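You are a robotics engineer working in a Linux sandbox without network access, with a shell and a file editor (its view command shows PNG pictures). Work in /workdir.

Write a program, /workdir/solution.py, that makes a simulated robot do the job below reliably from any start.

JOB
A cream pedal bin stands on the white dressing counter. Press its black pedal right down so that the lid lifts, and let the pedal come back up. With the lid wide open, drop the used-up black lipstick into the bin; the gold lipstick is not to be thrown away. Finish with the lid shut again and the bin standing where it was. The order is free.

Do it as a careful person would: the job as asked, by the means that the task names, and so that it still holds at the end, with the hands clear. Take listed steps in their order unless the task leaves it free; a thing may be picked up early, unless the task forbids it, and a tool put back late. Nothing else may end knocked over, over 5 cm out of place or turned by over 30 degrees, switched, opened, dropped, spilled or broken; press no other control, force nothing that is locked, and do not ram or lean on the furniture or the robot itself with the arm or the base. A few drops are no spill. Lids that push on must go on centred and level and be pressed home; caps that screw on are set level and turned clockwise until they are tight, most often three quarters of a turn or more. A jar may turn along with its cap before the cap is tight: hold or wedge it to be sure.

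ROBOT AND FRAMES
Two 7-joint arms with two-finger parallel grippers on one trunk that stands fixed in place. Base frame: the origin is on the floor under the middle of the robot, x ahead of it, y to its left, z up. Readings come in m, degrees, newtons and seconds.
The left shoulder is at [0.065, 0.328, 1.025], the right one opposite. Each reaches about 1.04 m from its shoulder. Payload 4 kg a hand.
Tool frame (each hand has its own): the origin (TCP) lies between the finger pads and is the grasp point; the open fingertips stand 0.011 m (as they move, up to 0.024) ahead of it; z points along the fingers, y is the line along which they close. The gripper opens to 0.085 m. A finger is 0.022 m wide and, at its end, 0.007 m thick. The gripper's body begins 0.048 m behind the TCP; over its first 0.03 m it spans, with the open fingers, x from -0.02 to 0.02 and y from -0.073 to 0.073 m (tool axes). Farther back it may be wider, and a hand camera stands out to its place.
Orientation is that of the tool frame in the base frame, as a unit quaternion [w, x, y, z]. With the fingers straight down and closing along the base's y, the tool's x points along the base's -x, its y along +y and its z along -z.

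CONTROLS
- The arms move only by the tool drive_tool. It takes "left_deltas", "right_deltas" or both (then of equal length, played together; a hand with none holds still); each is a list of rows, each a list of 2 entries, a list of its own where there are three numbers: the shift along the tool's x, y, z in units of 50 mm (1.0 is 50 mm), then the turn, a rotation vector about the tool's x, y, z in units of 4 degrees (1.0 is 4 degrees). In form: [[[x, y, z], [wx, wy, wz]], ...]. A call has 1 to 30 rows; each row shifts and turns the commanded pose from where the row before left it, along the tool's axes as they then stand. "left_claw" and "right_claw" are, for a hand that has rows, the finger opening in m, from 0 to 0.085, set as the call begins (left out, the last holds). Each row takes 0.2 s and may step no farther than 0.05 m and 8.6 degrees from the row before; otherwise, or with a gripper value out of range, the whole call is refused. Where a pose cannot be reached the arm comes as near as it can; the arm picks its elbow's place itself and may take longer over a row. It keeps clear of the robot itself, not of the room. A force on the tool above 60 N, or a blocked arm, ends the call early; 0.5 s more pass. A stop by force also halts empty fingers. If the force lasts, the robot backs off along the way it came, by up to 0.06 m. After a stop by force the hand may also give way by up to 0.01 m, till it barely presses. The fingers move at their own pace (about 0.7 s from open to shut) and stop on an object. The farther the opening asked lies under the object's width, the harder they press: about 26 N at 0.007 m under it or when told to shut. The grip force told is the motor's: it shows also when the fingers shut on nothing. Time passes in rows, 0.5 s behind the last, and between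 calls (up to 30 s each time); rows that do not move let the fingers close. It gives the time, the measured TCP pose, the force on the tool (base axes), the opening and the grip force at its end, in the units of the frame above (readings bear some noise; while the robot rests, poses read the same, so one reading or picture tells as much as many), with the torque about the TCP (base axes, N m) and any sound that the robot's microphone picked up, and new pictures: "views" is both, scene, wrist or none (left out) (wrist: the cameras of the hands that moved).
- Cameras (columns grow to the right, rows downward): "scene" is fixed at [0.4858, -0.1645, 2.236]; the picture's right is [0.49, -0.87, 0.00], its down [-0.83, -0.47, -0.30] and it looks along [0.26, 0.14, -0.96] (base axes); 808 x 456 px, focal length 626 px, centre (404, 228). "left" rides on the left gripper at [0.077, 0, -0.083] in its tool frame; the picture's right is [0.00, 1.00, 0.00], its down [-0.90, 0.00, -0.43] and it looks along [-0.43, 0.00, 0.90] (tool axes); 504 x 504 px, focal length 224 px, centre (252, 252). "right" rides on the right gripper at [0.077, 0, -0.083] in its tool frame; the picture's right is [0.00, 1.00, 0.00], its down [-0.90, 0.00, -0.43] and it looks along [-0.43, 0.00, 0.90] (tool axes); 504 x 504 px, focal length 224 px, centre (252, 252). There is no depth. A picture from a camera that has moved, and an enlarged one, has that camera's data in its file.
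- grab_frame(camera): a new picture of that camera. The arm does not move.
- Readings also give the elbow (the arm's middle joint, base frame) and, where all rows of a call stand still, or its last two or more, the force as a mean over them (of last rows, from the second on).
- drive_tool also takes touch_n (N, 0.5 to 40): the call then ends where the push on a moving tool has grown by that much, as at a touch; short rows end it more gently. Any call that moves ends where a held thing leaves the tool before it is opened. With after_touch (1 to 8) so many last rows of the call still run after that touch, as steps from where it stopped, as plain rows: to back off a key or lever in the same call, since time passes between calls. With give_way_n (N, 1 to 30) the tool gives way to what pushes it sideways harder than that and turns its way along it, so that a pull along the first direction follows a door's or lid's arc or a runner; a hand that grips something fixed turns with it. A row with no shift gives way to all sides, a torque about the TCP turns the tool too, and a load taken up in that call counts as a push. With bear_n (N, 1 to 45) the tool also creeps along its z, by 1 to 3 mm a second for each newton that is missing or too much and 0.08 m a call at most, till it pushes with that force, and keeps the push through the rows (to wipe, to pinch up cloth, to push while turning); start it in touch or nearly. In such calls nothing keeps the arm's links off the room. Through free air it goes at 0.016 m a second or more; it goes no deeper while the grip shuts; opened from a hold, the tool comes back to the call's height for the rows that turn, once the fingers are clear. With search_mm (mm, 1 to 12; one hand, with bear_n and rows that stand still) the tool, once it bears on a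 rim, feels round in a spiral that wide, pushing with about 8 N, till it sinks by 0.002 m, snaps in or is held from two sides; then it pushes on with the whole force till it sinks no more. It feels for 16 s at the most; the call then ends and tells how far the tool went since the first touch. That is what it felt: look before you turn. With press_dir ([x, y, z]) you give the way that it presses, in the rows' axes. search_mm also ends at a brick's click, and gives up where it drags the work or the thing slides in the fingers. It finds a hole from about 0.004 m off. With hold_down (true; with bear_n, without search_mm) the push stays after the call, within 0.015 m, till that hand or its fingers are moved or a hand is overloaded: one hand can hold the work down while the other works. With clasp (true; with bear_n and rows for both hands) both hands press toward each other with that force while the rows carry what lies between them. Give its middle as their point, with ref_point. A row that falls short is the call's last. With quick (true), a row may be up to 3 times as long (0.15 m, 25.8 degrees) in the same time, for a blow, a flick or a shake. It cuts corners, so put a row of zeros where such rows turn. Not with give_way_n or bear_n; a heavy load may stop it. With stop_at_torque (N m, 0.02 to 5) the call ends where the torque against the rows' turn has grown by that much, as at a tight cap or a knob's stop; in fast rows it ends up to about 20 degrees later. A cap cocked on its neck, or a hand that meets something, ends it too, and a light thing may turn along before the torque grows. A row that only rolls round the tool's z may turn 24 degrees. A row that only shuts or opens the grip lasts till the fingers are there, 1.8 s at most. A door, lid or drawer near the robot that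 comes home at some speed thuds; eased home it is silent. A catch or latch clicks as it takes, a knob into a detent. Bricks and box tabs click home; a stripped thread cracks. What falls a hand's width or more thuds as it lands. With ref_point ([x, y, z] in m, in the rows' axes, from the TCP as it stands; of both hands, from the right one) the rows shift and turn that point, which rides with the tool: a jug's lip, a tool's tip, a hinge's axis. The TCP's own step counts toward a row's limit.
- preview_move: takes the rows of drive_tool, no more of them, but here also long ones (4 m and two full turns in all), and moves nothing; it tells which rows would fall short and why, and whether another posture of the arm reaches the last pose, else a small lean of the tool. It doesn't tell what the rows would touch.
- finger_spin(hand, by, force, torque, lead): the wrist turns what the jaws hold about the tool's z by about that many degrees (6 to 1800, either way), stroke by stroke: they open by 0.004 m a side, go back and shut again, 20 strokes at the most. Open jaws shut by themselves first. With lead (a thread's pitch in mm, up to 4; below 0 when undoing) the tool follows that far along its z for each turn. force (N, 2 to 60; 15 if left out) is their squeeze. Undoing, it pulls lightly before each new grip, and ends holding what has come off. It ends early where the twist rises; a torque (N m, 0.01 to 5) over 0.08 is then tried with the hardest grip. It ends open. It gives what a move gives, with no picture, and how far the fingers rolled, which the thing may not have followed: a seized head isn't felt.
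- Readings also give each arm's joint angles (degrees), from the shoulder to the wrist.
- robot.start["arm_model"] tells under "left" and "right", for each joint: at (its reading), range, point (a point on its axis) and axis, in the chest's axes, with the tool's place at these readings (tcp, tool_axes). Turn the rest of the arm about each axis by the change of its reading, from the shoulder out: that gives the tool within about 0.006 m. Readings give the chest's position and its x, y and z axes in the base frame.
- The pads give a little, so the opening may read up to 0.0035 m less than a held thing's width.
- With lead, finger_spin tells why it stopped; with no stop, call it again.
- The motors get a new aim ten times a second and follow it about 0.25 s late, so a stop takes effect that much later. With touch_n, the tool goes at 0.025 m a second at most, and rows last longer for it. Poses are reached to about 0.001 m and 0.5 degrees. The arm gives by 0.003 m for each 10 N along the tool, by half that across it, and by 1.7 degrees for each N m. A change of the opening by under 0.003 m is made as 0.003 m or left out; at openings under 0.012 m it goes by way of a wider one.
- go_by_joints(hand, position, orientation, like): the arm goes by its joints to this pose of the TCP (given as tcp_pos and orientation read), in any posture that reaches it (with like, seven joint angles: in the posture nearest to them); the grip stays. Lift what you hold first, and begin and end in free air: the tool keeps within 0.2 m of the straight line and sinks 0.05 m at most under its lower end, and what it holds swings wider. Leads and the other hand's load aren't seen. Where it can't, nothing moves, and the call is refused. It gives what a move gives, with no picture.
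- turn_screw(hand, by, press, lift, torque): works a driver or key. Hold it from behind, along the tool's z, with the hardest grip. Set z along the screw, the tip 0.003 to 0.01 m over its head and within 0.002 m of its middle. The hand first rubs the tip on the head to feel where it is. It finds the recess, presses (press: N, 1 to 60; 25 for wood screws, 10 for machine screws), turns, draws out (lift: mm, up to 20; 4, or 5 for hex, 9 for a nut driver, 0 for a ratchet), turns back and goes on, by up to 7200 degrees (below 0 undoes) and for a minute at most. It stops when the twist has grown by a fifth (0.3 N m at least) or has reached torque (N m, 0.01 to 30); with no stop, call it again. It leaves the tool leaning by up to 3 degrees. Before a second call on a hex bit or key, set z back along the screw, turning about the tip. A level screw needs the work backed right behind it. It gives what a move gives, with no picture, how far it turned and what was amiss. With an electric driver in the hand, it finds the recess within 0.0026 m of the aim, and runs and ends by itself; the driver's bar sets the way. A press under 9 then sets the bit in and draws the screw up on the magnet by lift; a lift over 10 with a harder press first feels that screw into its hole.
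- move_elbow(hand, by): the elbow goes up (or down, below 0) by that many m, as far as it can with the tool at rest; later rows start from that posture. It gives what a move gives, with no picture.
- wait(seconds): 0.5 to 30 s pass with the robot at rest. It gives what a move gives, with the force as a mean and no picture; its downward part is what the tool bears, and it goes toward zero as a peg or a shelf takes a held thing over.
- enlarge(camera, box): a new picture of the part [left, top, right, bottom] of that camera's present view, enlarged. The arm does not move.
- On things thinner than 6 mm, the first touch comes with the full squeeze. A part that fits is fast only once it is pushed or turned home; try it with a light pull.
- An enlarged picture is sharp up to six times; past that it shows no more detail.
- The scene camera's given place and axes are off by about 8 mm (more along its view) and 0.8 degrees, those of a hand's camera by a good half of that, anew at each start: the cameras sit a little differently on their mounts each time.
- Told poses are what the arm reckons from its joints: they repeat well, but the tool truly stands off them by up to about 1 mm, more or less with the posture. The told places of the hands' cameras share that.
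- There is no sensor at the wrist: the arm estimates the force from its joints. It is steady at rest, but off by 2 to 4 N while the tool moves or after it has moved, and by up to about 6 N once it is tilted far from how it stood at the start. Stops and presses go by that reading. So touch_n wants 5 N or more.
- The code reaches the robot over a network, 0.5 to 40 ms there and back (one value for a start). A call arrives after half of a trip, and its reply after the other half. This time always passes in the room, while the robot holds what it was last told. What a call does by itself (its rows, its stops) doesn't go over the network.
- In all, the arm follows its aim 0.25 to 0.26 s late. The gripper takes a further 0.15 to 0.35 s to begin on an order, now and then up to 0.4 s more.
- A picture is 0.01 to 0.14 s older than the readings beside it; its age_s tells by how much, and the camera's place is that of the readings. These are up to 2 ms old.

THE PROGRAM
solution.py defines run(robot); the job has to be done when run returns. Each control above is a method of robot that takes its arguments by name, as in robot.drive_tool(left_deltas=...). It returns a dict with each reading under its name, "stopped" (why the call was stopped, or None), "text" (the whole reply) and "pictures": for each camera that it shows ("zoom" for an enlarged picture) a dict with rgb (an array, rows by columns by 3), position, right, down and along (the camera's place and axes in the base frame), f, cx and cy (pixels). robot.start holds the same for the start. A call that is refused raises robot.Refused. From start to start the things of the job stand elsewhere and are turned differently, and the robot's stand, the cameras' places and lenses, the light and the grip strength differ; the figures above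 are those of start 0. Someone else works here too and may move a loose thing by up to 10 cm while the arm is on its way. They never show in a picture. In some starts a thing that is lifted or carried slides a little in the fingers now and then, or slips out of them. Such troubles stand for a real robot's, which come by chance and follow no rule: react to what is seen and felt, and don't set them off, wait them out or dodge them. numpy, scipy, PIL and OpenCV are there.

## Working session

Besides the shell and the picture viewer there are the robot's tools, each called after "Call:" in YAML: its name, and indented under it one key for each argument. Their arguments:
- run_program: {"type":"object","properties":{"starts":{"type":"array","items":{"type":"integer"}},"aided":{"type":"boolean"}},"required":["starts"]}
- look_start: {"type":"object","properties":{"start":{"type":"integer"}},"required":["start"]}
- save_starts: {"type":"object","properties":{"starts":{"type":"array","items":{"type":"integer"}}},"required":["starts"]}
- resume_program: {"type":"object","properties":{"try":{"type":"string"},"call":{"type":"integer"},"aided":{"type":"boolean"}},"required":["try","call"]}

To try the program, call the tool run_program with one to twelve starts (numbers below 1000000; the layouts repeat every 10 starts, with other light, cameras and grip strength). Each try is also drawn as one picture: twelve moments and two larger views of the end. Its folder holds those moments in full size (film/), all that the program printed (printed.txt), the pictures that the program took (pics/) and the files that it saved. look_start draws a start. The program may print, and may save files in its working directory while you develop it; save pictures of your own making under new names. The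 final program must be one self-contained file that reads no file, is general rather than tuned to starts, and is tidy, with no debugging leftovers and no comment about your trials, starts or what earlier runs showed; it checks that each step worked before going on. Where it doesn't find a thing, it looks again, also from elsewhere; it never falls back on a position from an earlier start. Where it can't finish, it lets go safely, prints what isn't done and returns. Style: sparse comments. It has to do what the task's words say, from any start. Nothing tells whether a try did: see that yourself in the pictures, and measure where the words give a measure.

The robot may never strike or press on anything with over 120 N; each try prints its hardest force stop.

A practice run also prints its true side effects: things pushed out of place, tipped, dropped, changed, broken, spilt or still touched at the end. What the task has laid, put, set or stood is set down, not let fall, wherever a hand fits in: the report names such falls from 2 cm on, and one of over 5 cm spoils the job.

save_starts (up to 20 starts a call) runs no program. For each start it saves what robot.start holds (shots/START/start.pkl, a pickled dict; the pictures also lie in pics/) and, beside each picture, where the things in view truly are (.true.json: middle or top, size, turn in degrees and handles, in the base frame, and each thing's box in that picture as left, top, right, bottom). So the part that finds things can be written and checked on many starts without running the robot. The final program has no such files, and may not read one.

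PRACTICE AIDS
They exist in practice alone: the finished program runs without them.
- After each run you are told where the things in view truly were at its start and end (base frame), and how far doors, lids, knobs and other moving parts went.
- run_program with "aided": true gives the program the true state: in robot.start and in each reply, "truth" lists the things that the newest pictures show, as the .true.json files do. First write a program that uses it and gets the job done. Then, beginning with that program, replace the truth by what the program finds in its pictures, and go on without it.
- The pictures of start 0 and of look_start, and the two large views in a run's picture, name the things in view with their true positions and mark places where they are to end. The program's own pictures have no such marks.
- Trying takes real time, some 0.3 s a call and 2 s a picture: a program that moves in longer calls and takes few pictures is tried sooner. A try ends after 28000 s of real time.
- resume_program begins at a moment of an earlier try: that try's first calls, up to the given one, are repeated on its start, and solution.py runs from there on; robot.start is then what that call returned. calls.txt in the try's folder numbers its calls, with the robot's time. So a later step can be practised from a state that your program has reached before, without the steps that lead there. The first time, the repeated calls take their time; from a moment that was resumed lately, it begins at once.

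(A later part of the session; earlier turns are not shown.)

Call:
run_program:
  starts: [0,1,2,3,5,6,7,8,9]
  aided: true

```text
start 0: the program ran to its end; ended at 142 s after 76 calls; force stops 0; side effects: none; picture: runs/006_start0/film.png
truly, at the start (base frame, m): pedal middle [0.689, 0.047, 0.839], turned to -0.0 degrees (shut 0.0, open 6.0); pedal bin lid middle [0.795, -0.057, 1.163], turned to -0.0 degrees (shut 0.0, open 94.0); lipstick middle [0.643, 0.134, 0.825], turned 45.0 degrees; pedal bin middle [0.796, -0.058, 0.972], turned -134.0 degrees; straightener arm middle [0.387, 0.457, 0.846], turned to 11.0 degrees (shut 0.0, open 11.0); lipstick cap middle [0.544, 0.233, 0.85], turned 45.0 degrees; hair straightener middle [0.417, 0.488, 0.821], turned -45.0 degrees; heat mat middle [0.417, 0.488, 0.801], turned -45.0 degrees; lipstick middle [0.544, 0.233, 0.825], turned 45.0 degrees; facial steamer switch middle [0.654, 0.328, 0.873], turned to -0.0 degrees (shut 0.0, open 14.0); hair straightener on button middle [0.491, 0.562, 0.84], slid to -0.0 (shut 0.0, open 0.003); facial steamer middle [0.686, 0.403, 0.931], turned -45.0 degrees; lipstick cap middle [0.643, 0.134, 0.85], turned 45.0 degrees
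truly, at the end (base frame, m): pedal middle [0.689, 0.047, 0.839], turned to -0.0 degrees (shut 0.0, open 6.0); pedal bin lid middle [0.795, -0.057, 1.163], turned to -0.0 degrees (shut 0.0, open 94.0); lipstick middle [0.74, -0.026, 0.835], turned 63.0 degrees; pedal bin middle [0.796, -0.058, 0.972], turned -134.0 degrees; straightener arm middle [0.387, 0.457, 0.846], turned to 11.0 degrees (shut 0.0, open 11.0)
truly, parts that move: pedal turns from 0 (shut) to 6 (open) degrees: -0 at the start, -0 to 4.6 on the way, -0 at the end; pedal bin lid turns from 0 (shut) to 94 (open) degrees: -0 at the start, -0 to 91.4 on the way, -0 at the end; straightener arm turns from 0 (shut) to 11 (open) degrees: 11 at the start, 11 to 11 on the way, 11 at the end; facial steamer switch turns from 0 (shut) to 14 (open) degrees: -0 at the start, -0 to -0 on the way, -0 at the end; hair straightener on button slides from 0 (shut) to 3 (open) mm: -0 at the start, -0 to -0 on the way, -0 at the end; wax warmer dial turns from 0 (shut) to 120 (open) degrees: 0 at the start, 0 to 0 on the way, 0 at the end; nail lamp short timer button slides from 0 (shut) to 3 (open) mm: -0 at the start, -0 to -0 on the way, -0 at the end; medicine cabinet tablet door turns from 0 (shut) to 110 (open) degrees: 0 at the start, 0 to 0 on the way, 0 at the end
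), ('pedal bin lid', 91.4), ('lipstick', [0.64, 0.139, 0.825]), ('pedal bin', [0.796, -0.058, 0.972]), ('lipstick', [0.544, 0.233, 0.825])]
shift left [ 0.017 -0.014 -0.099] [0.643, 0.1348, 0.8394] [-1.  -0.9  1.1] 0.0704 None  t=84.9 
grip 0.0207 
shift left [-0.017  0.013  0.098] [0.6264, 0.1471, 0.9376] [-0.3  1.7  0.9] 0.0207 None  t=89.5 
shift left [-0.15  -0.057  0.193] [0.4764, 0.0909, 1.131] [-0.9  0.6 -0.6] 0.0207 None  t=92.6 
travel left cost 1.1 gap 0.048 tilt 56 3 
swing left [ 45.  20.  30.  53. -22.  63.  23.] off [-1. -0. -2.  0.  1. -1. -0.] None  t=95.2 
swing left [ 37.  39.  27.  40. -25.  48.  23.] off [-1.  0. -1. -1.  1.  1. -0.] None  t=96.8 
shift left [-0.     0.    -0.049] [0.7938, -0.0517, 1.2009] [-0.4 -0.1  1.6] 0.0207 None  t=97.9 
dropped  t=100.4 
   TRUTH [('pedal', -0.0), ('pedal bin lid', 91.4), ('lipstick', [0.74, -0.026, 0.835]), ('pedal bin', [0.796, -0.058, 0.972])]
shift left [ 0.001 -0.     0.05 ] [0.7947, -0.0513, 1.2488] [-0.8 -0.1  1.7] 0.0449 None  t=101.7 
travel right cost 1.8 gap 0.042 tilt 83 2 
swing right [ 85. -26.  62.  78.  48.  61. 111.] off [-1.  1.  0.  0. -1. -1.  1.] None  t=107.3 
swing right [107. -49.  66.  70.  45.  50. 124.] off [ -6.  16.  24.   0. -45.  -8.  27.] None  t=110.4 
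travel right cost 1.9 gap 0.044 tilt 83 2 
swing right [135. -46. 123.  52. -37.  46. -15.] off [ 0.  0.  1.  0. -1.  0.  1.] None  t=119.5 
shift right [ 0.066  0.057 -0.02 ] [0.8937, -0.2868, 1.2988] [1.9 0.  2.1] 0.0 None  t=121.2 
shift right [-0.056  0.054  0.009] [0.8381, -0.2325, 1.3088] [2.2 1.  1.5] 0.0 None  t=124.8 
shift right [-0.028  0.027  0.001] [0.8098, -0.2062, 1.3091] [0.9 1.6 1. ] 0.0 None  t=126.9 
shut  t=129.5 
shift right [ 0.083 -0.08  -0.01 ] [0.893, -0.2861, 1.3] [1.4 1.3 0.4] 0.0 None  t=131.2 
shift right [-0.066 -0.058  0.02 ] [0.8268, -0.3442, 1.3205] [1.4 0.8 0.8] 0.0 None  t=133.0 
travel left cost 0.7 gap 0.055 tilt 16 2 
swing left [ 36.   3.  20.  74. -14.  72.  30.] off [ 1. -0.  1. -0.  0.  0. -0.] None  t=135.6 heard: thud
swing left [ 36. -34.  16. 107.  -5.  98.  37.] off [-1. -0. -0. -0. -0.  0.  0.] None  t=137.9 
travel right cost 0.6 gap 0.190 tilt 0 2 
swing right [122. -28. 135.  68. -16.  68.   2.] off [-3. -2. -6. -0.  4. -0. -3.] None  t=140.1 
swing right [110. -10. 145.  83.   6.  89.  20.] off [-6. -1. -8.  0.  2.  0. -2.] None  t=142.2 
   TRUTH [('pedal', -0.0), ('pedal bin lid', -0.0), ('lipstick', [0.74, -0.026, 0.835]), ('pedal bin', [0.796, -0.058, 0.972])]

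start 1: the program ran to its end; ended at 138 s after 79 calls; force stops 0; side effects: none; picture: runs/006_start1/film.png
truly, at the start (base frame, m): pedal middle [0.557, -0.077, 0.839], turned to -0.0 degrees (shut 0.0, open 6.0); pedal bin lid middle [0.706, -0.073, 1.163], turned to -0.0 degrees (shut 0.0, open 94.0); lipstick middle [0.75, 0.14, 0.825], turned 0.0 degrees; pedal bin middle [0.707, -0.073, 0.972], turned -89.0 degrees; gel polish pot middle [0.67, -0.4, 0.809], turned 0.0 degrees
truly, at the end (base frame, m): pedal middle [0.557, -0.077, 0.839], turned to -0.0 degrees (shut 0.0, open 6.0); pedal bin lid middle [0.706, -0.073, 1.163], turned to -0.0 degrees (shut 0.0, open 94.0); lipstick middle [0.64, -0.076, 0.835], turned -95.0 degrees; pedal bin middle [0.707, -0.073, 0.972], turned -89.0 degrees
truly, parts that move: pedal turns from 0 (shut) to 6 (open) degrees: -0 at the start, -0 to 6.5 on the way, -0 at the end; pedal bin lid turns from 0 (shut) to 94 (open) degrees: -0 at the start, -0 to 94 on the way, -0 at the end; facial steamer switch turns from 0 (shut) to 14 (open) degrees: -0 at the start, -0 to -0 on the way, -0 at the end; wax warmer dial turns from 0 (shut) to 120 (open) degrees: 0 at the start, 0 to 0 on the way, 0 at the end; medicine cabinet tablet door turns from 0 (shut) to 110 (open) degrees: 0 at the start, 0 to 0 on the way, 0 at the end; straightener arm turns from 0 (shut) to 11 (open) degrees: 11 at the start, 11 to 11 on the way, 11 at the end; nail lamp short timer button slides from 0 (shut) to 3 (open) mm: -0 at the start, -0 to -0 on the way, -0 at the end
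36.  76.  16.] off [ 0. -1.  2. -0. -2. -1.  2.] None  t=82.0 
shift left [ 0.134 -0.071 -0.185] [0.7308, 0.1653, 0.9358] [ 0.2 -1.8  0.8] 0.0704 None  t=84.9 
   TRUTH [('pedal', -0.0), ('pedal bin lid', 94.0), ('pedal bin', [0.707, -0.073, 0.972]), ('lipstick', [0.75, 0.28, 0.825])]
shift left [ 0.019 -0.025 -0.096] [0.7495, 0.139, 0.8396] [ 1.  -2.2  1.7] 0.0704 None  t=89.5 
grip 0.0207 
shift left [-0.019  0.025  0.095] [0.7304, 0.1648, 0.9352] [ 0.7 -2.2 -1.1] 0.0207 None  t=93.8 
shift left [-0.134  0.07   0.185] [0.5952, 0.2354, 1.1205] [ 0.5 -0.7  0.2] 0.0207 None  t=96.7 
travel left cost 1.1 gap 0.051 tilt 48 3 
swing left [-13.  35. -69.  51.  24.  70.   8.] off [ 1. -1.  3. -1. -2.  0.  1.] None  t=99.1 
swing left [  8.  42. -55.  38.  30.  63.  -8.] off [-0. -0.  1.  0. -1. -0.  0.] None  t=100.8 
shift left [-0.    -0.001 -0.062] [0.7037, -0.0697, 1.1866] [ 1.9 -1.9  1.7] 0.0207 None  t=102.1 
dropped  t=104.4 
   TRUTH [('pedal', -0.0), ('pedal bin lid', 94.0), ('lipstick', [0.64, -0.076, 0.835]), ('pedal bin', [0.707, -0.073, 0.972])]
shift left [0.    0.    0.062] [0.7031, -0.0693, 1.2487] [ 1.4 -1.5  0. ] 0.0456 None  t=105.9 
travel left cost 5.0 gap 0.025 tilt 99 3 
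swing left [-12.  51. -71.  43.  -6.  52.  -4.] off [ 0. -1.  1.  0. -2.  0.  1.] None  t=112.2 
swing left [-32.  61. -90.  49. -38.  41.  -1.] off [ 0. -0. -0. -0.  1.  0. -0.] None  t=114.5 
swing left [-28.  73. -80.  60. -40.  27.  11.] off [-0.  0. -1.  0.  1. -0.  0.] None  t=116.1 
shift left [ 0.057 -0.062  0.031] [0.9058, 0.0464, 1.2423] [ 3.3  0.7 -0.5] 0.0 None  t=117.8 
shift left [-0.045 -0.002  0.008] [0.8605, 0.0448, 1.2494] [ 5.3  1.2 -0.1] 0.0 None  t=120.1 
shift left [-0.026 -0.001  0.007] [0.8349, 0.0442, 1.2559] [3.4 0.5 0.1] 0.0 None  t=122.5 
shut  t=125.0 heard: thud
shift left [ 0.071  0.001 -0.014] [0.9062, 0.044, 1.2421] [4.2 0.7 0.6] 0.0 None  t=127.1 
shift left [-0.057  0.064 -0.031] [0.8478, 0.1083, 1.2116] [4.8 0.2 0.7] 0.0 None  t=128.7 
travel left cost 0.7 gap 0.190 tilt 43 2 
swing left [-62.  52. -76.  64. -28.  63.   7.] off [ 0. -1.  2.  0. -3.  1.  1.] None  t=131.5 
swing left [-96.  31. -72.  68. -14.  99.   1.] off [ 1. -2.  4. -0. -2.  1.  2.] None  t=134.8 
travel right cost 0.3 gap 0.175 tilt 6 2 
swing right [ -80.   -4.   -2.   94.   -5.   85. -112.] off [-1.  0. -1. -0. -0.  0. -0.] None  t=138.2 
   TRUTH [('pedal', -0.0), ('pedal bin lid', -0.0), ('lipstick', [0.64, -0.076, 0.835]), ('pedal bin', [0.707, -0.073, 0.972])]

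start 2: the program ran to its end; ended at 137 s after 79 calls; force stops 0; side effects: lipstick on the floor; lipstick/cap on the floor; bin was pushed out of place; picture: runs/006_start2/film.png
truly, at the start (base frame, m): pedal middle [0.561, -0.308, 0.839], turned to -0.0 degrees (shut 0.0, open 6.0); pedal bin lid middle [0.665, -0.202, 1.163], turned to -0.0 degrees (shut 0.0, open 94.0); lipstick middle [0.912, -0.007, 0.825], turned -45.0 degrees; pedal bin middle [0.666, -0.201, 0.972], turned -44.0 degrees; nail brush middle [0.466, -0.437, 0.88], turned -56.0 degrees; brush pot middle [0.481, -0.453, 0.84], turned -45.0 degrees; gel polish pot middle [0.474, -0.332, 0.809], turned -45.0 degrees; face cream lid middle [0.375, -0.587, 0.847], turned -135.0 degrees; face cream jar middle [0.375, -0.587, 0.825], turned -135.0 degrees
truly, at the end (base frame, m): pedal middle [0.57, -0.352, 0.839], turned to -0.0 degrees (shut 0.0, open 6.0); pedal bin lid middle [0.694, -0.268, 1.163], turned to -0.0 degrees (shut 0.0, open 94.0); lipstick middle [-0.033, 0.67, 0.011], turned 33.0 degrees; pedal bin middle [0.694, -0.268, 0.972], turned -56.0 degrees
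truly, parts that move: pedal turns from 0 (shut) to 6 (open) degrees: -0 at the start, -0 to 6.5 on the way, -0 at the end; pedal bin lid turns from 0 (shut) to 94 (open) degrees: -0 at the start, -0 to 94 on the way, -0 at the end; medicine cabinet tablet door turns from 0 (shut) to 110 (open) degrees: 0 at the start, 0 to 0 on the way, 0 at the end; nail lamp long timer button slides from 0 (shut) to 3 (open) mm: -0 at the start, -0 to -0 on the way, -0 at the end; medicine cabinet plaster door turns from 0 (shut) to 110 (open) degrees: 0 at the start, 0 to 0 on the way, 0 at the end; eye shadow compact lid turns from 0 (shut) to 125 (open) degrees: -0 at the start, -0 to -0 on the way, -0 at the end; nail lamp short timer button slides from 0 (shut) to 3 (open) mm: -0 at the start, -0 to -0 on the way, -0 at the end; wax warmer dial turns from 0 (shut) to 120 (open) degrees: 0 at the start, 0 to 0 on the way, 0 at the end
), ('lipstick', [0.912, -0.007, 0.825]), ('pedal bin', [0.666, -0.201, 0.972])]
travel left cost 1.4 gap 0.056 tilt 48 2 
swing left [ 29.  20.  32.  70. -37.  51.  37.] off [-1. -0. -1.  0.  1. -0. -0.] None  t=83.7 
shift left [ 0.15  -0.134 -0.3  ] [0.8624, 0.0184, 0.9229] [1.7 0.9 1.5] 0.07 None  t=88.1 
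   TRUTH [('pedal', -0.0), ('pedal bin lid', 94.0), ('lipstick', [0.912, -0.007, 0.825]), ('pedal bin', [0.666, -0.201, 0.972]), ('lipstick', [1.011, 0.092, 0.825])]
shift left [ 0.05  -0.025 -0.083] [0.9115, -0.0068, 0.8398] [ 2.  -0.2  0.9] 0.07 None  t=92.6 
grip 0.0204 
shift left [-0.05   0.026  0.082] [0.8621, 0.0197, 0.9229] [ 1.2 -0.3 -0.1] 0.0204 None  t=96.9 
shift left [-0.151  0.133  0.299] [0.712, 0.1528, 1.2218] [0.2 1.5 1.4] 0.0204 None  t=101.2 
travel left cost 1.1 gap 0.053 tilt 57 2 
swing left [ 51.  33.  27.  52. -37.  45.  28.] off [-1.  0. -2. -1.  3. -0. -2.] None  t=103.3 heard: thud
shift left [ 0.001  0.001 -0.043] [0.6537, -0.1935, 1.2201] [ 2.   1.4 12.3] 0.0204 None  t=104.4 
dropped  t=107.2 
   TRUTH [('pedal', -0.0), ('pedal bin lid', -0.0), ('lipstick', [0.641, -0.175, 1.199]), ('pedal bin', [0.694, -0.268, 0.972])]
shift left [ 0.001 -0.002  0.029] [0.6549, -0.1971, 1.234] [1.3 0.7 0.3] 0.0452 None  t=108.3 
travel left cost 0.7 gap 0.049 tilt 85 3 
swing left [ 22.  24.   8.  46. -77.  61. -10.] off [-1.  0. -2. -0.  1. -0. -0.] None  t=115.1 
swing left [  9.  31.  18.  56. -91.  63.   1.] off [ 0.  0.  1. -0. -0.  0. -0.] None  t=116.7 
shift left [ 0.032 -0.08  -0.027] [0.7921, -0.0072, 1.3528] [ 1.9 -1.4 -1. ] 0.0 None  t=118.2 
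shift left [-0.052 -0.054  0.007] [0.7399, -0.0609, 1.36] [ 2.1 -0.9 -1.7] 0.0 None  t=121.8 
shift left [-0.036 -0.037 -0.   ] [0.7041, -0.0978, 1.3597] [ 2.1  2.3 -0.6] 0.0 None  t=124.3 
shut  t=126.8 
shift left [ 0.088  0.091 -0.007] [0.7932, -0.0074, 1.3532] [ 1.3 -1.1  0.3] 0.0 None  t=128.8 
shift left [-0.033  0.08   0.026] [0.7594, 0.0721, 1.3784] [ 2.   0.7 -1.1] 0.0 None  t=130.3 
travel left cost 0.6 gap 0.144 tilt 55 2 
swing left [ -9.   7.  20.  71. -66.  72.  17.] off [ 0. -0.  0.  0. -0.  0.  0.] None  t=132.7 
swing left [-28. -17.  22.  86. -41.  82.  33.] off [ 1.  0.  0. -0.  0. -0. -0.] None  t=134.8 
travel right cost 0.3 gap 0.099 tilt 46 2 
swing right [ 56. -55.  34. 106. -11.  96.  59.] off [ 0. -0. -0.  0. -0. -0. -0.] None  t=137.1 
   TRUTH [('pedal', -0.0), ('pedal bin lid', -0.0), ('lipstick', [-0.033, 0.67, 0.011]), ('pedal bin', [0.694, -0.268, 0.972])]

start 3: the program crashed; ended at 110 s after 65 calls; force stops 0; side effects: lipstick/cap is still touched; picture: runs/006_start3/film.png
truly, at the start (base frame, m): pedal middle [0.547, 0.143, 0.839], turned to -0.0 degrees (shut 0.0, open 6.0); pedal bin lid middle [0.666, 0.054, 1.163], turned to -0.0 degrees (shut 0.0, open 94.0); lipstick middle [0.573, 0.205, 0.825], turned 45.0 degrees; pedal bin middle [0.667, 0.053, 0.972], turned -127.0 degrees; lipstick cap middle [0.474, 0.304, 0.85], turned 45.0 degrees; lipstick middle [0.474, 0.304, 0.825], turned 45.0 degrees; facial steamer switch middle [0.583, 0.399, 0.873], turned to -0.0 degrees (shut 0.0, open 14.0); straightener arm middle [0.316, 0.528, 0.846], turned to 11.0 degrees (shut 0.0, open 11.0); lipstick cap middle [0.573, 0.205, 0.85], turned 45.0 degrees; facial steamer middle [0.615, 0.474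, 0.931], turned -45.0 degrees; hair straightener middle [0.346, 0.559, 0.821], turned -45.0 degrees; heat mat middle [0.346, 0.559, 0.801], turned -45.0 degrees; hair straightener on button middle [0.421, 0.633, 0.84], slid to -0.0 (shut 0.0, open 0.003)
truly, at the end (base frame, m): pedal middle [0.547, 0.143, 0.839], turned to -0.0 degrees (shut 0.0, open 6.0); pedal bin lid middle [0.666, 0.054, 1.163], turned to -0.0 degrees (shut 0.0, open 94.0); lipstick middle [0.676, 0.064, 1.214], turned 92.0 degrees; pedal bin middle [0.667, 0.053, 0.972], turned -127.0 degrees; lipstick cap middle [0.676, 0.065, 1.24], turned 93.0 degrees
truly, parts that move: pedal turns from 0 (shut) to 6 (open) degrees: -0 at the start, -0 to 2.2 on the way, -0 at the end; pedal bin lid turns from 0 (shut) to 94 (open) degrees: -0 at the start, -0 to 23.1 on the way, -0 at the end; facial steamer switch turns from 0 (shut) to 14 (open) degrees: -0 at the start, -0 to -0 on the way, -0 at the end; straightener arm turns from 0 (shut) to 11 (open) degrees: 11 at the start, 11 to 11 on the way, 11 at the end; hair straightener on button slides from 0 (shut) to 3 (open) mm: -0 at the start, -0 to -0 on the way, -0 at the end; wax warmer dial turns from 0 (shut) to 120 (open) degrees: 0 at the start, 0 to 0 on the way, 0 at the end; medicine cabinet tablet door turns from 0 (shut) to 110 (open) degrees: 0 at the start, 0 to 0 on the way, 0 at the end
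 ('lipstick', [0.474, 0.304, 0.825])]
shift left [-0.009 -0.036 -0.093] [0.5734, 0.2055, 0.8407] [ 1.2 -0.1  0.7] 0.0708 None  t=80.5 
grip 0.0207 
shift left [0.009 0.034 0.093] [0.5828, 0.2393, 0.9342] [ 1.1 -0.8 -2.4] 0.0207 None  t=84.5 
shift left [-0.15   0.035  0.178] [0.4329, 0.2758, 1.1121] [ 2.2 -2.8  0.8] 0.0207 None  t=87.4 
travel left cost 0.9 gap 0.046 tilt 42 3 
swing left [-41.  34. -86.  60.   8.  75.  48.] off [-0. -1.  2.  0. -2. -0.  1.] None  t=89.4 
swing left [-11.  36. -59.  46.  16.  72.  35.] off [-0.  0. -1. -0.  1.  0. -1.] None  t=91.4 
shift left [-0.     0.    -0.077] [0.6642, 0.0642, 1.2151] [-0.2 -2.1  3.2] 0.0207 stopped in row 4 (left hand): the arm was blocked (hand on something outside); the commanded pose is now the measured one  t=93.2 stops so far: 1 | stopped in row 4 (left hand): the arm was blocked (hand on something outside); the commanded pose is now the measured one
dropped  t=95.3 stops so far: 1
   TRUTH [('pedal', -0.0), ('pedal bin lid', -0.0), ('lipstick', [0.675, 0.063, 1.214]), ('pedal bin', [0.667, 0.053, 0.972])]
shift left [0.001 0.001 0.034] [0.6654, 0.0648, 1.2476] [ 1.9 -2.9  1.5] 0.0448 None  t=96.4 stops so far: 1
travel right cost 1.4 gap 0.044 tilt 73 2 
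swing right [  91.  -28.   58.   73.   39.   71. -105.] off [-3.  2.  2. -0. -5. -2.  3.] None  t=102.7 stops so far: 1
swing right [135. -57.  72.  62.  35.  52. -85.] off [ -2.  16.  33.   0. -49.  -4.  28.] None  t=105.9 stops so far: 1
travel right cost 1.4 gap 0.046 tilt 77 2 
swing right [142. -57.  71.  48.  39.  55. -54.] off [ -2.  12.  32.   0. -43.  -4.  19.] None  t=107.6 stops so far: 1
travel right cost 1.4 gap 0.049 tilt 82 2 
swing right [146. -71.  54.  44.  46.  65. -44.] off [ -5.  13.  39.   0. -49.  -6.  19.] None  t=108.9 stops so far: 1
travel right cost 1.4 gap 0.043 tilt 84 2 
swing right [144. -75.  48.  57.  60.  57. -63.] off [ -9.  19.  45.   0. -67. -12.  33.] None  t=110.3 stops so far: 1
Traceback (most recent call last):
  File "solution.py", line 673, in run
    job.shut_lid()
    ~~~~~~~~~~~~^^
  File "solution.py", line 654, in shut_lid
    push = self.travel(plans)
  File "solution.py", line 548, in travel
    raise Setback("no free way for the arm")
<run_path>.Setback: no free way for the arm

start 5: the program ran to its end; ended at 142 s after 82 calls; force stops 0; side effects: lipstick is still touched; lipstick/cap is still touched; picture: runs/006_start5/film.png
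truly, at the start (base frame, m): pedal middle [0.627, -0.289, 0.839], turned to -0.0 degrees (shut 0.0, open 6.0); pedal bin lid middle [0.718, -0.171, 1.163], turned to -0.0 degrees (shut 0.0, open 94.0); lipstick middle [0.983, 0.064, 0.825], turned -45.0 degrees; pedal bin middle [0.719, -0.17, 0.972], turned -38.0 degrees; nail brush middle [0.536, -0.367, 0.88], turned -56.0 degrees; face cream lid middle [0.445, -0.516, 0.847], turned -135.0 degrees; brush pot middle [0.552, -0.382, 0.84], turned -45.0 degrees; face cream jar middle [0.445, -0.516, 0.825], turned -135.0 degrees; gel polish pot middle [0.544, -0.262, 0.809], turned -45.0 degrees; nail polish cap middle [0.544, -0.615, 0.854], turned -135.0 degrees
truly, at the end (base frame, m): pedal middle [0.627, -0.283, 0.839], turned to -0.0 degrees (shut 0.0, open 6.0); pedal bin lid middle [0.722, -0.169, 1.163], turned to -0.0 degrees (shut 0.0, open 94.0); lipstick middle [0.409, 0.6, 1.198], turned -20.0 degrees; pedal bin middle [0.723, -0.168, 0.972], turned -40.0 degrees; lipstick cap middle [0.418, 0.606, 1.221], turned -20.0 degrees; nail brush middle [0.536, -0.367, 0.881], turned -16.0 degrees; face cream lid middle [0.445, -0.516, 0.847], turned -135.0 degrees; face cream jar middle [0.445, -0.516, 0.825], turned -135.0 degrees
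truly, parts that move: pedal turns from 0 (shut) to 6 (open) degrees: -0 at the start, -0 to 4.2 on the way, -0 at the end; pedal bin lid turns from 0 (shut) to 94 (open) degrees: -0 at the start, -0 to 45.1 on the way, -0 at the end; medicine cabinet tablet door turns from 0 (shut) to 110 (open) degrees: 0 at the start, 0 to 0 on the way, 0 at the end; nail lamp long timer button slides from 0 (shut) to 3 (open) mm: -0 at the start, -0 to -0 on the way, -0 at the end; sunday lid turns from 0 (shut) to 120 (open) degrees: -0 at the start, -0 to -0 on the way, -0 at the end; medicine cabinet plaster door turns from 0 (shut) to 110 (open) degrees: 0 at the start, 0 to 0 on the way, 0 at the end; eye shadow compact lid turns from 0 (shut) to 125 (open) degrees: -0 at the start, -0 to -0 on the way, -0 at the end; nail lamp short timer button slides from 0 (shut) to 3 (open) mm: -0 at the start, -0 to -0 on the way, -0 at the end
  12.] off [-1.  0. -2. -0.  3. -0. -2.] None  t=81.1 
shift left [ 0.121 -0.05  -0.263] [0.9147, 0.0802, 0.9125] [0.  1.1 2.7] 0.0708 None  t=84.8 
   TRUTH [('pedal', -0.0), ('pedal bin lid', -0.0), ('lipstick', [0.983, 0.064, 0.825]), ('pedal bin', [0.723, -0.168, 0.972]), ('lipstick', [1.082, 0.163, 0.825])]
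shift left [ 0.068 -0.016 -0.072] [0.9835, 0.0642, 0.84] [-0.4  1.5  2.1] 0.0708 None  t=89.5 
grip 0.0203 
shift left [-0.068  0.015  0.072] [0.9151, 0.0786, 0.9128] [0.9 0.4 0.7] 0.0203 None  t=94.0 
shift left [-0.122  0.052  0.262] [0.7936, 0.1294, 1.1736] [-0.3  0.8  0.9] 0.0203 None  t=97.5 
travel left cost 1.1 gap 0.049 tilt 55 4 
swing left [ 18.  40.  27.  24. -50.  40.  22.] off [-1.  0. -3. -1.  3. -0. -1.] None  t=101.5 
swing left [ 33.  26.  -2.  35. -19.  10.   9.] off [ 0.  0.  1. -0. -2.  0.  1.] None  t=103.9 
swing left [ 40.  36.  13.  43. -21.  48.  13.] off [-0.  0. -1. -0.  1.  0. -0.] None  t=106.6 
shift left [ 0.   -0.   -0.05] [0.7006, -0.1648, 1.2283] [ 1.2  0.  24.7] 0.0203 None  t=107.7 
dropped  t=110.5 
   TRUTH [('pedal', -0.0), ('pedal bin lid', -0.0), ('lipstick', [0.697, -0.166, 1.214]), ('pedal bin', [0.723, -0.168, 0.972])]
shift left [0.001 0.    0.021] [0.7042, -0.1663, 1.22] [ 0.4 -0.1  0.9] 0.0452 None  t=111.7 
travel left cost 0.7 gap 0.049 tilt 86 3 
swing left [ 22.  24.   6.  35. -64.  42.  34.] off [-1.  0. -3. -0.  2. -0. -1.] None  t=118.2 
swing left [ -1.  36.   2.  43. -79.  57.  33.] off [-0.  0.  0. -1. -0.  0. -0.] None  t=119.9 
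shift left [ 0.035 -0.059 -0.058] [0.8333, 0.0399, 1.3512] [0.9 0.6 0.1] 0.02 None  t=121.4 
shift left [-0.051 -0.064  0.008] [0.7834, -0.0245, 1.3584] [0.8 0.5 0.9] 0.02 None  t=125.2 
shift left [-0.032 -0.04   0.001] [0.751, -0.0648, 1.3589] [1.  0.4 0.5] 0.02 None  t=127.8 
shut  t=130.3 
shift left [ 0.082  0.105 -0.008] [0.834, 0.0411, 1.3508] [0.  0.8 0. ] 0.02 None  t=132.4 
shift left [-0.036  0.058  0.058] [0.7975, 0.0992, 1.41] [0.2 0.2 0. ] 0.02 None  t=134.0 
travel left cost 0.5 gap 0.190 tilt 27 2 
swing left [-14.  22.  18.  60. -54.  72.  38.] off [-1.  0. -2. -0.  0. -0. -0.] None  t=137.0 
swing left [-26.   8.  35.  77. -30.  87.  44.] off [-1. -0. -1.  0.  0. -0.  0.] None  t=139.7 
travel right cost 0.2 gap 0.105 tilt 41 2 
swing right [ 52. -32.  61. 105. -13.  98.  64.] off [-0.  0. -0.  0. -0. -0. -0.] None  t=141.7 
   TRUTH [('pedal', -0.0), ('pedal bin lid', -0.0), ('lipstick', [0.409, 0.6, 1.198]), ('pedal bin', [0.723, -0.168, 0.972])]

start 6: the program ran to its end; ended at 137 s after 78 calls; force stops 0; side effects: none; picture: runs/006_start6/film.png
truly, at the start (base frame, m): pedal middle [0.71, 0.146, 0.839], turned to -0.0 degrees (shut 0.0, open 6.0); pedal bin lid middle [0.81, 0.035, 1.163], turned to -0.0 degrees (shut 0.0, open 94.0); lipstick middle [0.643, 0.276, 0.825], turned 45.0 degrees; pedal bin middle [0.811, 0.035, 0.972], turned -138.0 degrees; lipstick cap middle [0.544, 0.375, 0.85], turned 45.0 degrees; lipstick middle [0.544, 0.375, 0.825], turned 45.0 degrees; straightener arm middle [0.387, 0.599, 0.846], turned to 11.0 degrees (shut 0.0, open 11.0); lipstick cap middle [0.643, 0.276, 0.85], turned 45.0 degrees; facial steamer switch middle [0.654, 0.47, 0.873], turned to -0.0 degrees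 (shut 0.0, open 14.0); heat mat middle [0.417, 0.629, 0.801], turned -45.0 degrees; hair straightener middle [0.417, 0.629, 0.821], turned -45.0 degrees
truly, at the end (base frame, m): pedal middle [0.71, 0.146, 0.839], turned to -0.0 degrees (shut 0.0, open 6.0); pedal bin lid middle [0.81, 0.035, 1.163], turned to -0.0 degrees (shut 0.0, open 94.0); lipstick middle [0.803, 0.053, 0.835], turned -126.0 degrees; pedal bin middle [0.811, 0.035, 0.972], turned -138.0 degrees
truly, parts that move: pedal turns from 0 (shut) to 6 (open) degrees: -0 at the start, -0 to 6.5 on the way, -0 at the end; pedal bin lid turns from 0 (shut) to 94 (open) degrees: -0 at the start, -0 to 94 on the way, -0 at the end; straightener arm turns from 0 (shut) to 11 (open) degrees: 11 at the start, 11 to 11 on the way, 11 at the end; facial steamer switch turns from 0 (shut) to 14 (open) degrees: -0 at the start, -0 to -0 on the way, -0 at the end; wax warmer dial turns from 0 (shut) to 120 (open) degrees: 0 at the start, 0 to 0 on the way, 0 at the end; nail lamp short timer button slides from 0 (shut) to 3 (open) mm: -0 at the start, -0 to -0 on the way, -0 at the end; nail lamp long timer button slides from 0 (shut) to 3 (open) mm: -0 at the start, -0 to -0 on the way, -0 at the end; medicine cabinet tablet door turns from 0 (shut) to 110 (open) degrees: 0 at the start, 0 to 0 on the way, 0 at the end
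 1.2 -1.3] 0.07 None  t=77.9 
   TRUTH [('pedal', -0.0), ('pedal bin lid', 94.0), ('lipstick', [0.643, 0.276, 0.825]), ('pedal bin', [0.811, 0.035, 0.972]), ('lipstick', [0.544, 0.375, 0.825])]
shift left [ 0.    -0.    -0.101] [0.6419, 0.2761, 0.84] [0.6 0.8 0.1] 0.07 None  t=82.5 
grip 0.0208 
shift left [ 0.  -0.   0.1] [0.6427, 0.2762, 0.9406] [-0.5  1.2 -0.5] 0.0208 None  t=86.7 
shift left [-0.151  0.02   0.12 ] [0.4911, 0.296, 1.0598] [-0.9  0.  -0.7] 0.0208 None  t=89.2 
travel left cost 1.7 gap 0.050 tilt 55 3 
swing left [-21.  28. -52.  54.  32.  79.  56.] off [ 1. -0.  2. -0. -2. -0.  1.] None  t=93.7 
swing left [ -2.  40. -42.  42.  15.  50.  16.] off [-0.  0. -1. -0.  1.  0. -0.] None  t=96.7 
shift left [ 0.   -0.   -0.05] [0.8015, 0.0564, 1.199] [ 1.   1.7 -0.8] 0.0208 None  t=98.0 
dropped  t=100.4 
   TRUTH [('pedal', -0.0), ('pedal bin lid', 94.0), ('lipstick', [0.803, 0.053, 0.835]), ('pedal bin', [0.811, 0.035, 0.972])]
shift left [ 0.   -0.    0.05] [0.8018, 0.0552, 1.2483] [0.4 3.6 0.3] 0.0456 None  t=101.5 
travel right cost 1.8 gap 0.046 tilt 90 2 
swing right [ 82. -32.  77.  71.   0.  59. -37.] off [ 0.  0.  1. -0. -1.  0.  1.] None  t=108.8 
swing right [109. -44.  93.  66. -17.  45. -16.] off [  4.  11.  24.  -0. -29.   9.  16.] None  t=111.9 
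swing right [137. -57. 108.  61. -34.  31.   4.] off [  1.   3.   7.  -0. -11.   3.   6.] None  t=113.8 
shift right [0.048 0.072 0.023] [0.8979, -0.1976, 1.3004] [ 0.4  0.2 -0.5] 0.0 None  t=115.5 
shift right [-0.052  0.057  0.009] [0.8465, -0.1405, 1.3098] [ 1.2 -1.5 -0.3] 0.0 None  t=119.1 
shift right [-0.027  0.029  0.001] [0.8197, -0.1112, 1.311] [ 1.6 -0.7  1.1] 0.0 None  t=121.2 
shut  t=123.7 
shift right [ 0.079 -0.087 -0.011] [0.899, -0.1972, 1.2992] [0.1 1.3 2.5] 0.0 None  t=125.6 
shift right [-0.049 -0.073 -0.021] [0.8496, -0.271, 1.2787] [2.2 1.3 1.2] 0.0 None  t=127.1 
travel left cost 0.6 gap 0.105 tilt 45 2 
swing left [-10.   4. -34.  64.  12.  69.  12.] off [-1.  0. -1. -0. -0.  0. -0.] None  t=129.6 heard: thud
swing left [-18. -33. -25.  85.  10.  87.   7.] off [-0. -0.  0.  0. -0. -0.  0.] None  t=132.0 
travel right cost 0.5 gap 0.190 tilt 29 2 
swing right [126. -35. 132.  72. -31.  65.   6.] off [-3. -2. -6.  0.  5. -2. -3.] None  t=134.4 
swing right [114. -16. 148.  83. -19.  95.   3.] off [-6. -1. -8.  1.  2. -1. -2.] None  t=136.6 
   TRUTH [('pedal', -0.0), ('pedal bin lid', -0.0), ('lipstick', [0.803, 0.053, 0.835]), ('pedal bin', [0.811, 0.035, 0.972])]

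start 7: the program ran to its end; ended at 157 s after 82 calls; force stops 0; side effects: none; picture: runs/006_start7/film.png
truly, at the start (base frame, m): pedal middle [0.42, 0.262, 0.839], turned to -0.0 degrees (shut 0.0, open 6.0); pedal bin lid middle [0.527, 0.365, 1.163], turned to -0.0 degrees (shut 0.0, open 94.0); lipstick middle [0.396, 0.523, 0.825], turned 45.0 degrees; pedal bin middle [0.528, 0.366, 0.972], turned -46.0 degrees; lipstick cap middle [0.396, 0.523, 0.85], turned 45.0 degrees; lipstick cap middle [0.297, 0.622, 0.85], turned 45.0 degrees; lipstick middle [0.297, 0.622, 0.825], turned 45.0 degrees
truly, at the end (base frame, m): pedal middle [0.42, 0.262, 0.839], turned to -0.0 degrees (shut 0.0, open 6.0); pedal bin lid middle [0.527, 0.365, 1.163], turned to -0.0 degrees (shut 0.0, open 94.0); lipstick middle [0.483, 0.368, 0.835], turned 85.0 degrees; pedal bin middle [0.528, 0.366, 0.972], turned -46.0 degrees; lipstick cap middle [0.297, 0.622, 0.85], turned 45.0 degrees; straightener arm middle [0.139, 0.846, 0.846], turned to 11.0 degrees (shut 0.0, open 11.0); facial steamer switch middle [0.406, 0.717, 0.873], turned to -0.0 degrees (shut 0.0, open 14.0); heat mat middle [0.17, 0.877, 0.801], turned -45.0 degrees; hair straightener middle [0.17, 0.877, 0.821], turned -45.0 degrees; hair straightener on button middle [0.244, 0.951, 0.84], slid to -0.0 (shut 0.0, open 0.003)
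truly, parts that move: pedal turns from 0 (shut) to 6 (open) degrees: -0 at the start, -0 to 6.5 on the way, -0 at the end; pedal bin lid turns from 0 (shut) to 94 (open) degrees: -0 at the start, -0 to 94 on the way, -0 at the end; facial steamer switch turns from 0 (shut) to 14 (open) degrees: -0 at the start, -0 to -0 on the way, -0 at the end; wax warmer dial turns from 0 (shut) to 120 (open) degrees: 0 at the start, 0 to 0 on the way, 0 at the end; straightener arm turns from 0 (shut) to 11 (open) degrees: 11 at the start, 11 to 11 on the way, 11 at the end; nail lamp short timer button slides from 0 (shut) to 3 (open) mm: -0 at the start, -0 to -0 on the way, -0 at the end; medicine cabinet tablet door turns from 0 (shut) to 110 (open) degrees: 0 at the start, 0 to 0 on the way, 0 at the end; nail lamp long timer button slides from 0 (shut) to 3 (open) mm: -0 at the start, -0 to -0 on the way, -0 at the end
6.  81.  97.  -1.  96.  99.] off [ 1. -2. -2.  0.  2. -0. -3.] None  t=98.2 
shift left [ 0.134  0.07  -0.192] [0.3826, 0.5645, 0.931] [ 1.3  0.3 -3.2] 0.0706 None  t=101.3 
   TRUTH [('pedal', -0.0), ('pedal bin lid', 94.0), ('lipstick', [0.396, 0.523, 0.825]), ('pedal bin', [0.528, 0.366, 0.972]), ('lipstick', [0.297, 0.622, 0.825])]
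shift left [ 0.013 -0.041 -0.09 ] [0.396, 0.5222, 0.841] [-0.4  0.9 -2.2] 0.0706 None  t=105.9 
grip 0.0207 
shift left [-0.014  0.042  0.09 ] [0.3816, 0.5644, 0.9314] [-0.3 -0.2 -1.5] 0.0207 None  t=110.2 
shift left [-0.134 -0.07   0.191] [0.2481, 0.4962, 1.1228] [-0.2  0.9 -2.5] 0.0207 None  t=113.3 
travel left cost 0.4 gap 0.047 tilt 18 2 
swing left [ 43. -11.  73.  79. -13.  96.  58.] off [-0.  0.  1. -0. -0.  0.  1.] None  t=116.3 
swing left [ 35.  16.  67.  61. -26.  97.  21.] off [-0.  0. -0. -0.  0.  0. -0.] None  t=118.9 
shift left [-0.001  0.    -0.12 ] [0.5291, 0.3674, 1.1286] [-0.4  0.3  0.1] 0.0207 None  t=120.9 
dropped  t=123.0 
   TRUTH [('pedal', -0.0), ('pedal bin lid', 94.0), ('lipstick', [0.483, 0.368, 0.835]), ('pedal bin', [0.528, 0.366, 0.972])]
shift left [-0.    0.    0.12] [0.5281, 0.3669, 1.2495] [-0.9  0.1 -0.4] 0.0456 None  t=125.0 
travel left cost 3.4 gap 0.023 tilt 64 2 
swing left [ 64. -10.  82.  53. -16.  87.  83.] off [-1.  1.  0.  0. -2.  0.  1.] None  t=133.1 
swing left [ 94. -36.  99.  45.  -7.  78. 147.] off [  6.   7.  30.  -1. -25.   5.  10.] None  t=137.5 
shift left [ 0.044 -0.028 -0.073] [0.6193, 0.5682, 1.3253] [ 0.2  0.2 -0.7] 0.0 None  t=139.0 
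shift left [-0.042 -0.042  0.007] [0.577, 0.5272, 1.3314] [ 0.4  0.5 -0.2] 0.0 None  t=141.9 
shift left [-0.032 -0.031  0.002] [0.5461, 0.4959, 1.3334] [-1.1 -0.9 -1.5] 0.0 None  t=144.2 
shut  t=146.8 heard: thud
shift left [ 0.073  0.071 -0.008] [0.6188, 0.5673, 1.3257] [ 0.5 -0.3 -0.9] 0.0 None  t=149.2 
shift left [-0.044  0.028  0.073] [0.5749, 0.5954, 1.3976] [ 0.4  0.  -0.9] 0.0 None  t=151.5 
travel left cost 1.4 gap 0.136 tilt 6 2 
swing left [ 80. -12. 141.  70. -20.  85. 137.] off [-5. -1. -8.  0.  3. -1. -2.] None  t=153.6 
swing left [ 60.   4. 154.  96.  -8.  87. 117.] off [-7.  1. -6.  0. -1.  0.  1.] None  t=155.5 
travel right cost 0.2 gap 0.190 tilt 47 2 
swing right [ 29. -43.   5.  97.  30.  85. 134.] off [ 1. -0.  0. -0.  1.  1. -1.] None  t=157.5 
   TRUTH [('pedal', -0.0), ('pedal bin lid', -0.0), ('lipstick', [0.483, 0.368, 0.835]), ('pedal bin', [0.528, 0.366, 0.972]), ('lipstick', [0.297, 0.622, 0.825])]

start 8: the program ran to its end; ended at 149 s after 84 calls; force stops 0; side effects: none; picture: runs/006_start8/film.png
truly, at the start (base frame, m): pedal middle [0.658, -0.315, 0.839], turned to -0.0 degrees (shut 0.0, open 6.0); pedal bin lid middle [0.753, -0.2, 1.163], turned to -0.0 degrees (shut 0.0, open 94.0); lipstick middle [0.983, -0.007, 0.825], turned -45.0 degrees; pedal bin middle [0.754, -0.199, 0.972], turned -40.0 degrees; nail brush middle [0.536, -0.437, 0.88], turned -56.0 degrees; brush pot middle [0.552, -0.453, 0.84], turned -45.0 degrees; gel polish pot middle [0.544, -0.332, 0.809], turned -45.0 degrees; face cream lid middle [0.445, -0.587, 0.847], turned -135.0 degrees; face cream jar middle [0.445, -0.587, 0.825], turned -135.0 degrees
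truly, at the end (base frame, m): pedal middle [0.658, -0.315, 0.839], turned to -0.0 degrees (shut 0.0, open 6.0); pedal bin lid middle [0.753, -0.2, 1.163], turned to -0.0 degrees (shut 0.0, open 94.0); lipstick middle [0.792, -0.253, 0.835], turned 38.0 degrees; pedal bin middle [0.754, -0.199, 0.972], turned -40.0 degrees
truly, parts that move: pedal turns from 0 (shut) to 6 (open) degrees: -0 at the start, -0 to 6.5 on the way, -0 at the end; pedal bin lid turns from 0 (shut) to 94 (open) degrees: -0 at the start, -0 to 94 on the way, -0 at the end; nail lamp long timer button slides from 0 (shut) to 3 (open) mm: -0 at the start, -0 to -0 on the way, -0 at the end; eye shadow compact lid turns from 0 (shut) to 125 (open) degrees: -0 at the start, -0 to -0 on the way, -0 at the end; medicine cabinet tablet door turns from 0 (shut) to 110 (open) degrees: 0 at the start, 0 to 0 on the way, 0 at the end; nail lamp short timer button slides from 0 (shut) to 3 (open) mm: -0 at the start, -0 to -0 on the way, -0 at the end; dresser make-up drawer slides from 0 (shut) to 370 (open) mm: 0 at the start, 0 to 0 on the way, 0 at the end; wax warmer dial turns from 0 (shut) to 120 (open) degrees: 0 at the start, 0 to 0 on the way, 0 at the end
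 ('pedal bin', [0.754, -0.199, 0.972]), ('lipstick', [1.082, 0.092, 0.825])]
shift left [ 0.072 -0.019 -0.067] [0.983, -0.0066, 0.8402] [-0.7 -0.4  4. ] 0.07 None  t=97.6 
grip 0.0204 
shift left [-0.072  0.019  0.067] [0.9116, 0.0125, 0.908] [-1.1 -1.   5. ] 0.0204 None  t=102.8 
shift left [-0.073  0.066  0.206] [0.8389, 0.0774, 1.1129] [-0.7  0.5  4.6] 0.0204 None  t=106.5 
travel left cost 1.5 gap 0.043 tilt 72 4 
REFUSED left it found no way there; nothing moved [24. 36.  8. 78. -2.  0. -3.] [  8.  57.  10.  48.  18. -37.  -0.] 
travel left cost 1.5 gap 0.051 tilt 69 None 
travel left cost 1.5 gap 0.051 tilt 69 4 
swing left [34. 40. 34. 55.  0. -7. -7.] off [-1. -0. -2. -0. -4.  0.  5.] None  t=110.5 
swing left [ 45.  43.  60.  33.   2. -15. -10.] off [-1. -1. -4.  0.  0. -0.  3.] None  t=112.3 
swing left [ 47.  28.  25.  30. -12.  16. -31.] off [ 0.  0.  1. -0. -0.  0. -0.] None  t=115.5 
swing left [ 55.  46.  38.  40. -16.  31. -18.] off [-0. -0. -1.  0.  1. -0. -0.] None  t=117.1 
shift left [ 0.     0.    -0.026] [0.7674, -0.2028, 1.2229] [-0.4 -0.9  5.2] 0.0204 None  t=118.0 
dropped  t=120.4 
   TRUTH [('pedal', -0.0), ('pedal bin lid', 94.0), ('lipstick', [0.792, -0.253, 0.835]), ('pedal bin', [0.754, -0.199, 0.972])]
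shift left [-0.    -0.     0.026] [0.7669, -0.2029, 1.2493] [-0.8 -0.7  4.9] 0.0452 None  t=121.3 
travel left cost 0.9 gap 0.049 tilt 71 3 
swing left [ 40.  27.  24.  33. -47.  28.  -1.] off [-1. -0. -2.  0.  2. -1. -1.] None  t=127.2 
swing left [ 14.  28.  17.  50. -59.  50. -50.] off [-0. -0.  0. -0. -0.  0.  0.] None  t=130.3 
shift left [ 0.047 -0.071 -0.032] [0.8365, 0.023, 1.3286] [-1.4 -2.6  5.7] 0.0 None  t=131.9 
shift left [-0.047 -0.055  0.009] [0.7897, -0.0329, 1.3391] [-0.9 -1.2  5.6] 0.0 None  t=135.4 
shift left [-0.03  -0.035 -0.001] [0.7601, -0.0682, 1.3376] [ 0.5 -1.2  5.7] 0.0 None  t=137.8 
shut  t=140.3 heard: thud
shift left [ 0.076  0.092 -0.008] [0.8358, 0.0239, 1.3297] [-1.1 -1.2  4.4] 0.0 None  t=142.2 
shift left [-0.046  0.07   0.032] [0.7891, 0.0949, 1.3612] [-1.1 -1.1  5.8] 0.0 None  t=143.8 
travel left cost 0.4 gap 0.190 tilt 35 2 
swing left [  3.   4.  29.  92. -35.  96. -51.] off [-4. -0. -4.  0.  0. -1. -0.] None  t=147.1 
travel right cost 0.1 gap 0.113 tilt 60 2 
swing right [ 89. -63.  42. 107. -13.  93.  60.] off [-9.  8.  7.  0. -6.  4. 14.] None  t=148.9 
   TRUTH [('pedal', -0.0), ('pedal bin lid', -0.0), ('lipstick', [0.792, -0.253, 0.835]), ('pedal bin', [0.754, -0.199, 0.972])]

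start 9: the program ran to its end; ended at 176 s after 91 calls; force stops 1, the hardest at 67 N; side effects: lipstick on the floor; lipstick/cap on the floor; picture: runs/006_start9/film.png
truly, at the start (base frame, m): pedal middle [0.755, -0.389, 0.839], turned to -0.0 degrees (shut 0.0, open 6.0); pedal bin lid middle [0.667, -0.269, 1.163], turned to -0.0 degrees (shut 0.0, open 94.0); lipstick middle [0.841, -0.148, 0.825], turned -45.0 degrees; pedal bin middle [0.667, -0.268, 0.972], turned 36.0 degrees; gel polish pot middle [0.403, -0.474, 0.809], turned -45.0 degrees; nail brush middle [0.395, -0.579, 0.88], turned -56.0 degrees; brush pot middle [0.41, -0.594, 0.84], turned -45.0 degrees
truly, at the end (base frame, m): pedal middle [0.755, -0.389, 0.839], turned to -0.0 degrees (shut 0.0, open 6.0); pedal bin lid middle [0.667, -0.269, 1.163], turned to -0.0 degrees (shut 0.0, open 94.0); lipstick middle [0.683, 0.096, 0.024], turned 111.0 degrees; pedal bin middle [0.667, -0.268, 0.972], turned 36.0 degrees; nail brush middle [0.395, -0.579, 0.88], turned -56.0 degrees; gel polish pot middle [0.403, -0.474, 0.809], turned -45.0 degrees; brush pot middle [0.41, -0.594, 0.84], turned -45.0 degrees; face cream lid middle [0.304, -0.728, 0.847], turned -135.0 degrees; face cream jar middle [0.304, -0.728, 0.825], turned -135.0 degrees
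truly, parts that move: pedal turns from 0 (shut) to 6 (open) degrees: -0 at the start, -0 to 1.2 on the way, -0 at the end; pedal bin lid turns from 0 (shut) to 94 (open) degrees: -0 at the start, -0 to 12.6 on the way, -0 at the end; nail lamp long timer button slides from 0 (shut) to 3 (open) mm: -0 at the start, -0 to -0 on the way, -0 at the end; nail lamp short timer button slides from 0 (shut) to 3 (open) mm: -0 at the start, -0 to -0 on the way, -0 at the end; eye shadow compact lid turns from 0 (shut) to 125 (open) degrees: -0 at the start, -0 to -0 on the way, -0 at the end; medicine cabinet tablet door turns from 0 (shut) to 110 (open) degrees: 0 at the start, 0 to 0 on the way, 0 at the end; wax warmer dial turns from 0 (shut) to 120 (open) degrees: 0 at the start, 0 to 0 on the way, 0 at the end; facial steamer switch turns from 0 (shut) to 14 (open) degrees: -0 at the start, -0 to -0 on the way, -0 at the end
0.0254 stopped in row 6 (right hand): the force on the tool passed its limit at 67 N (the readings are from after the stop); the commanded pose is now the measured one  t=142.9 stops so far: 1, the hardest at 67 N | stopped in row 6 (right hand): the force on the tool passed its limit at 67 N (the readings are from after the stop); the commanded pose is now the measured one
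dropped  t=145.5 stops so far: 1, the hardest at 67 N
   TRUTH [('pedal', -0.0), ('pedal bin lid', -0.0), ('lipstick', [0.663, -0.241, 1.199]), ('pedal bin', [0.667, -0.268, 0.972])]
shift right [0.002 0.003 0.032] [0.6755, -0.2552, 1.2451] [-0.3 -0.3  0. ] 0.0452 None  t=146.4 stops so far: 1, the hardest at 67 N
travel right cost 0.5 gap 0.184 tilt 48 2 
swing right [  2.  -4.  38.  63. -24.  94.  -3.] off [ 3. -0.  2. -0.  0.  0. -0.] None  t=149.9 heard: thud | stops so far: 1, the hardest at 67 N
swing right [-13. -37.  43.  84. -18.  99.  -8.] off [ 0. -0.  0. -0.  0.  0. -0.] None  t=152.1 stops so far: 1, the hardest at 67 N
travel left cost 0.5 gap 0.047 tilt 75 2 
swing left [ 51.   9. -28.  80.  77.  70.  27.] off [ 0.  0.  0. -0.  0.  0. -0.] None  t=156.3 stops so far: 1, the hardest at 67 N
shift left [ 0.088  0.008 -0.014] [0.543, -0.0693, 1.357] [0.4 2.  1.1] 0.0 None  t=158.0 stops so far: 1, the hardest at 67 N
shift left [ 0.044 -0.062  0.008] [0.5864, -0.1328, 1.3651] [0.7 3.  1.4] 0.0 None  t=161.6 stops so far: 1, the hardest at 67 N
shift left [ 0.031 -0.041 -0.001] [0.6172, -0.1735, 1.3639] [1.1 2.6 1.4] 0.0 None  t=164.1 stops so far: 1, the hardest at 67 N
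shut  t=166.6 stops so far: 1, the hardest at 67 N
shift left [-0.075  0.103 -0.007] [0.5419, -0.0705, 1.3567] [1.5 2.2 0.4] 0.0 None  t=168.5 stops so far: 1, the hardest at 67 N
shift left [-0.088 -0.007  0.015] [0.4537, -0.0779, 1.3724] [1.4 2.2 0.6] 0.0 None  t=170.2 stops so far: 1, the hardest at 67 N
travel left cost 0.4 gap 0.174 tilt 38 2 
swing left [ 40.   3. -22.  85.  57.  84.  12.] off [ 2. -0.  3.  0. -0. -0.  0.] None  t=172.3 stops so far: 1, the hardest at 67 N
swing left [ 27.  -4. -18.  90.  37.  98.  -3.] off [ 6. -0.  6.  0.  0.  0. -0.] None  t=174.0 stops so far: 1, the hardest at 67 N
travel right cost 0.2 gap 0.120 tilt 25 2 
swing right [ -9. -25.  45. 104.  -8.  98.   8.] off [-0.  0.  0. -0. -0.  0.  0.] None  t=175.8 stops so far: 1, the hardest at 67 N
   TRUTH [('pedal', -0.0), ('pedal bin lid', -0.0), ('lipstick', [0.683, 0.096, 0.024]), ('pedal bin', [0.667, -0.268, 0.972])]
```

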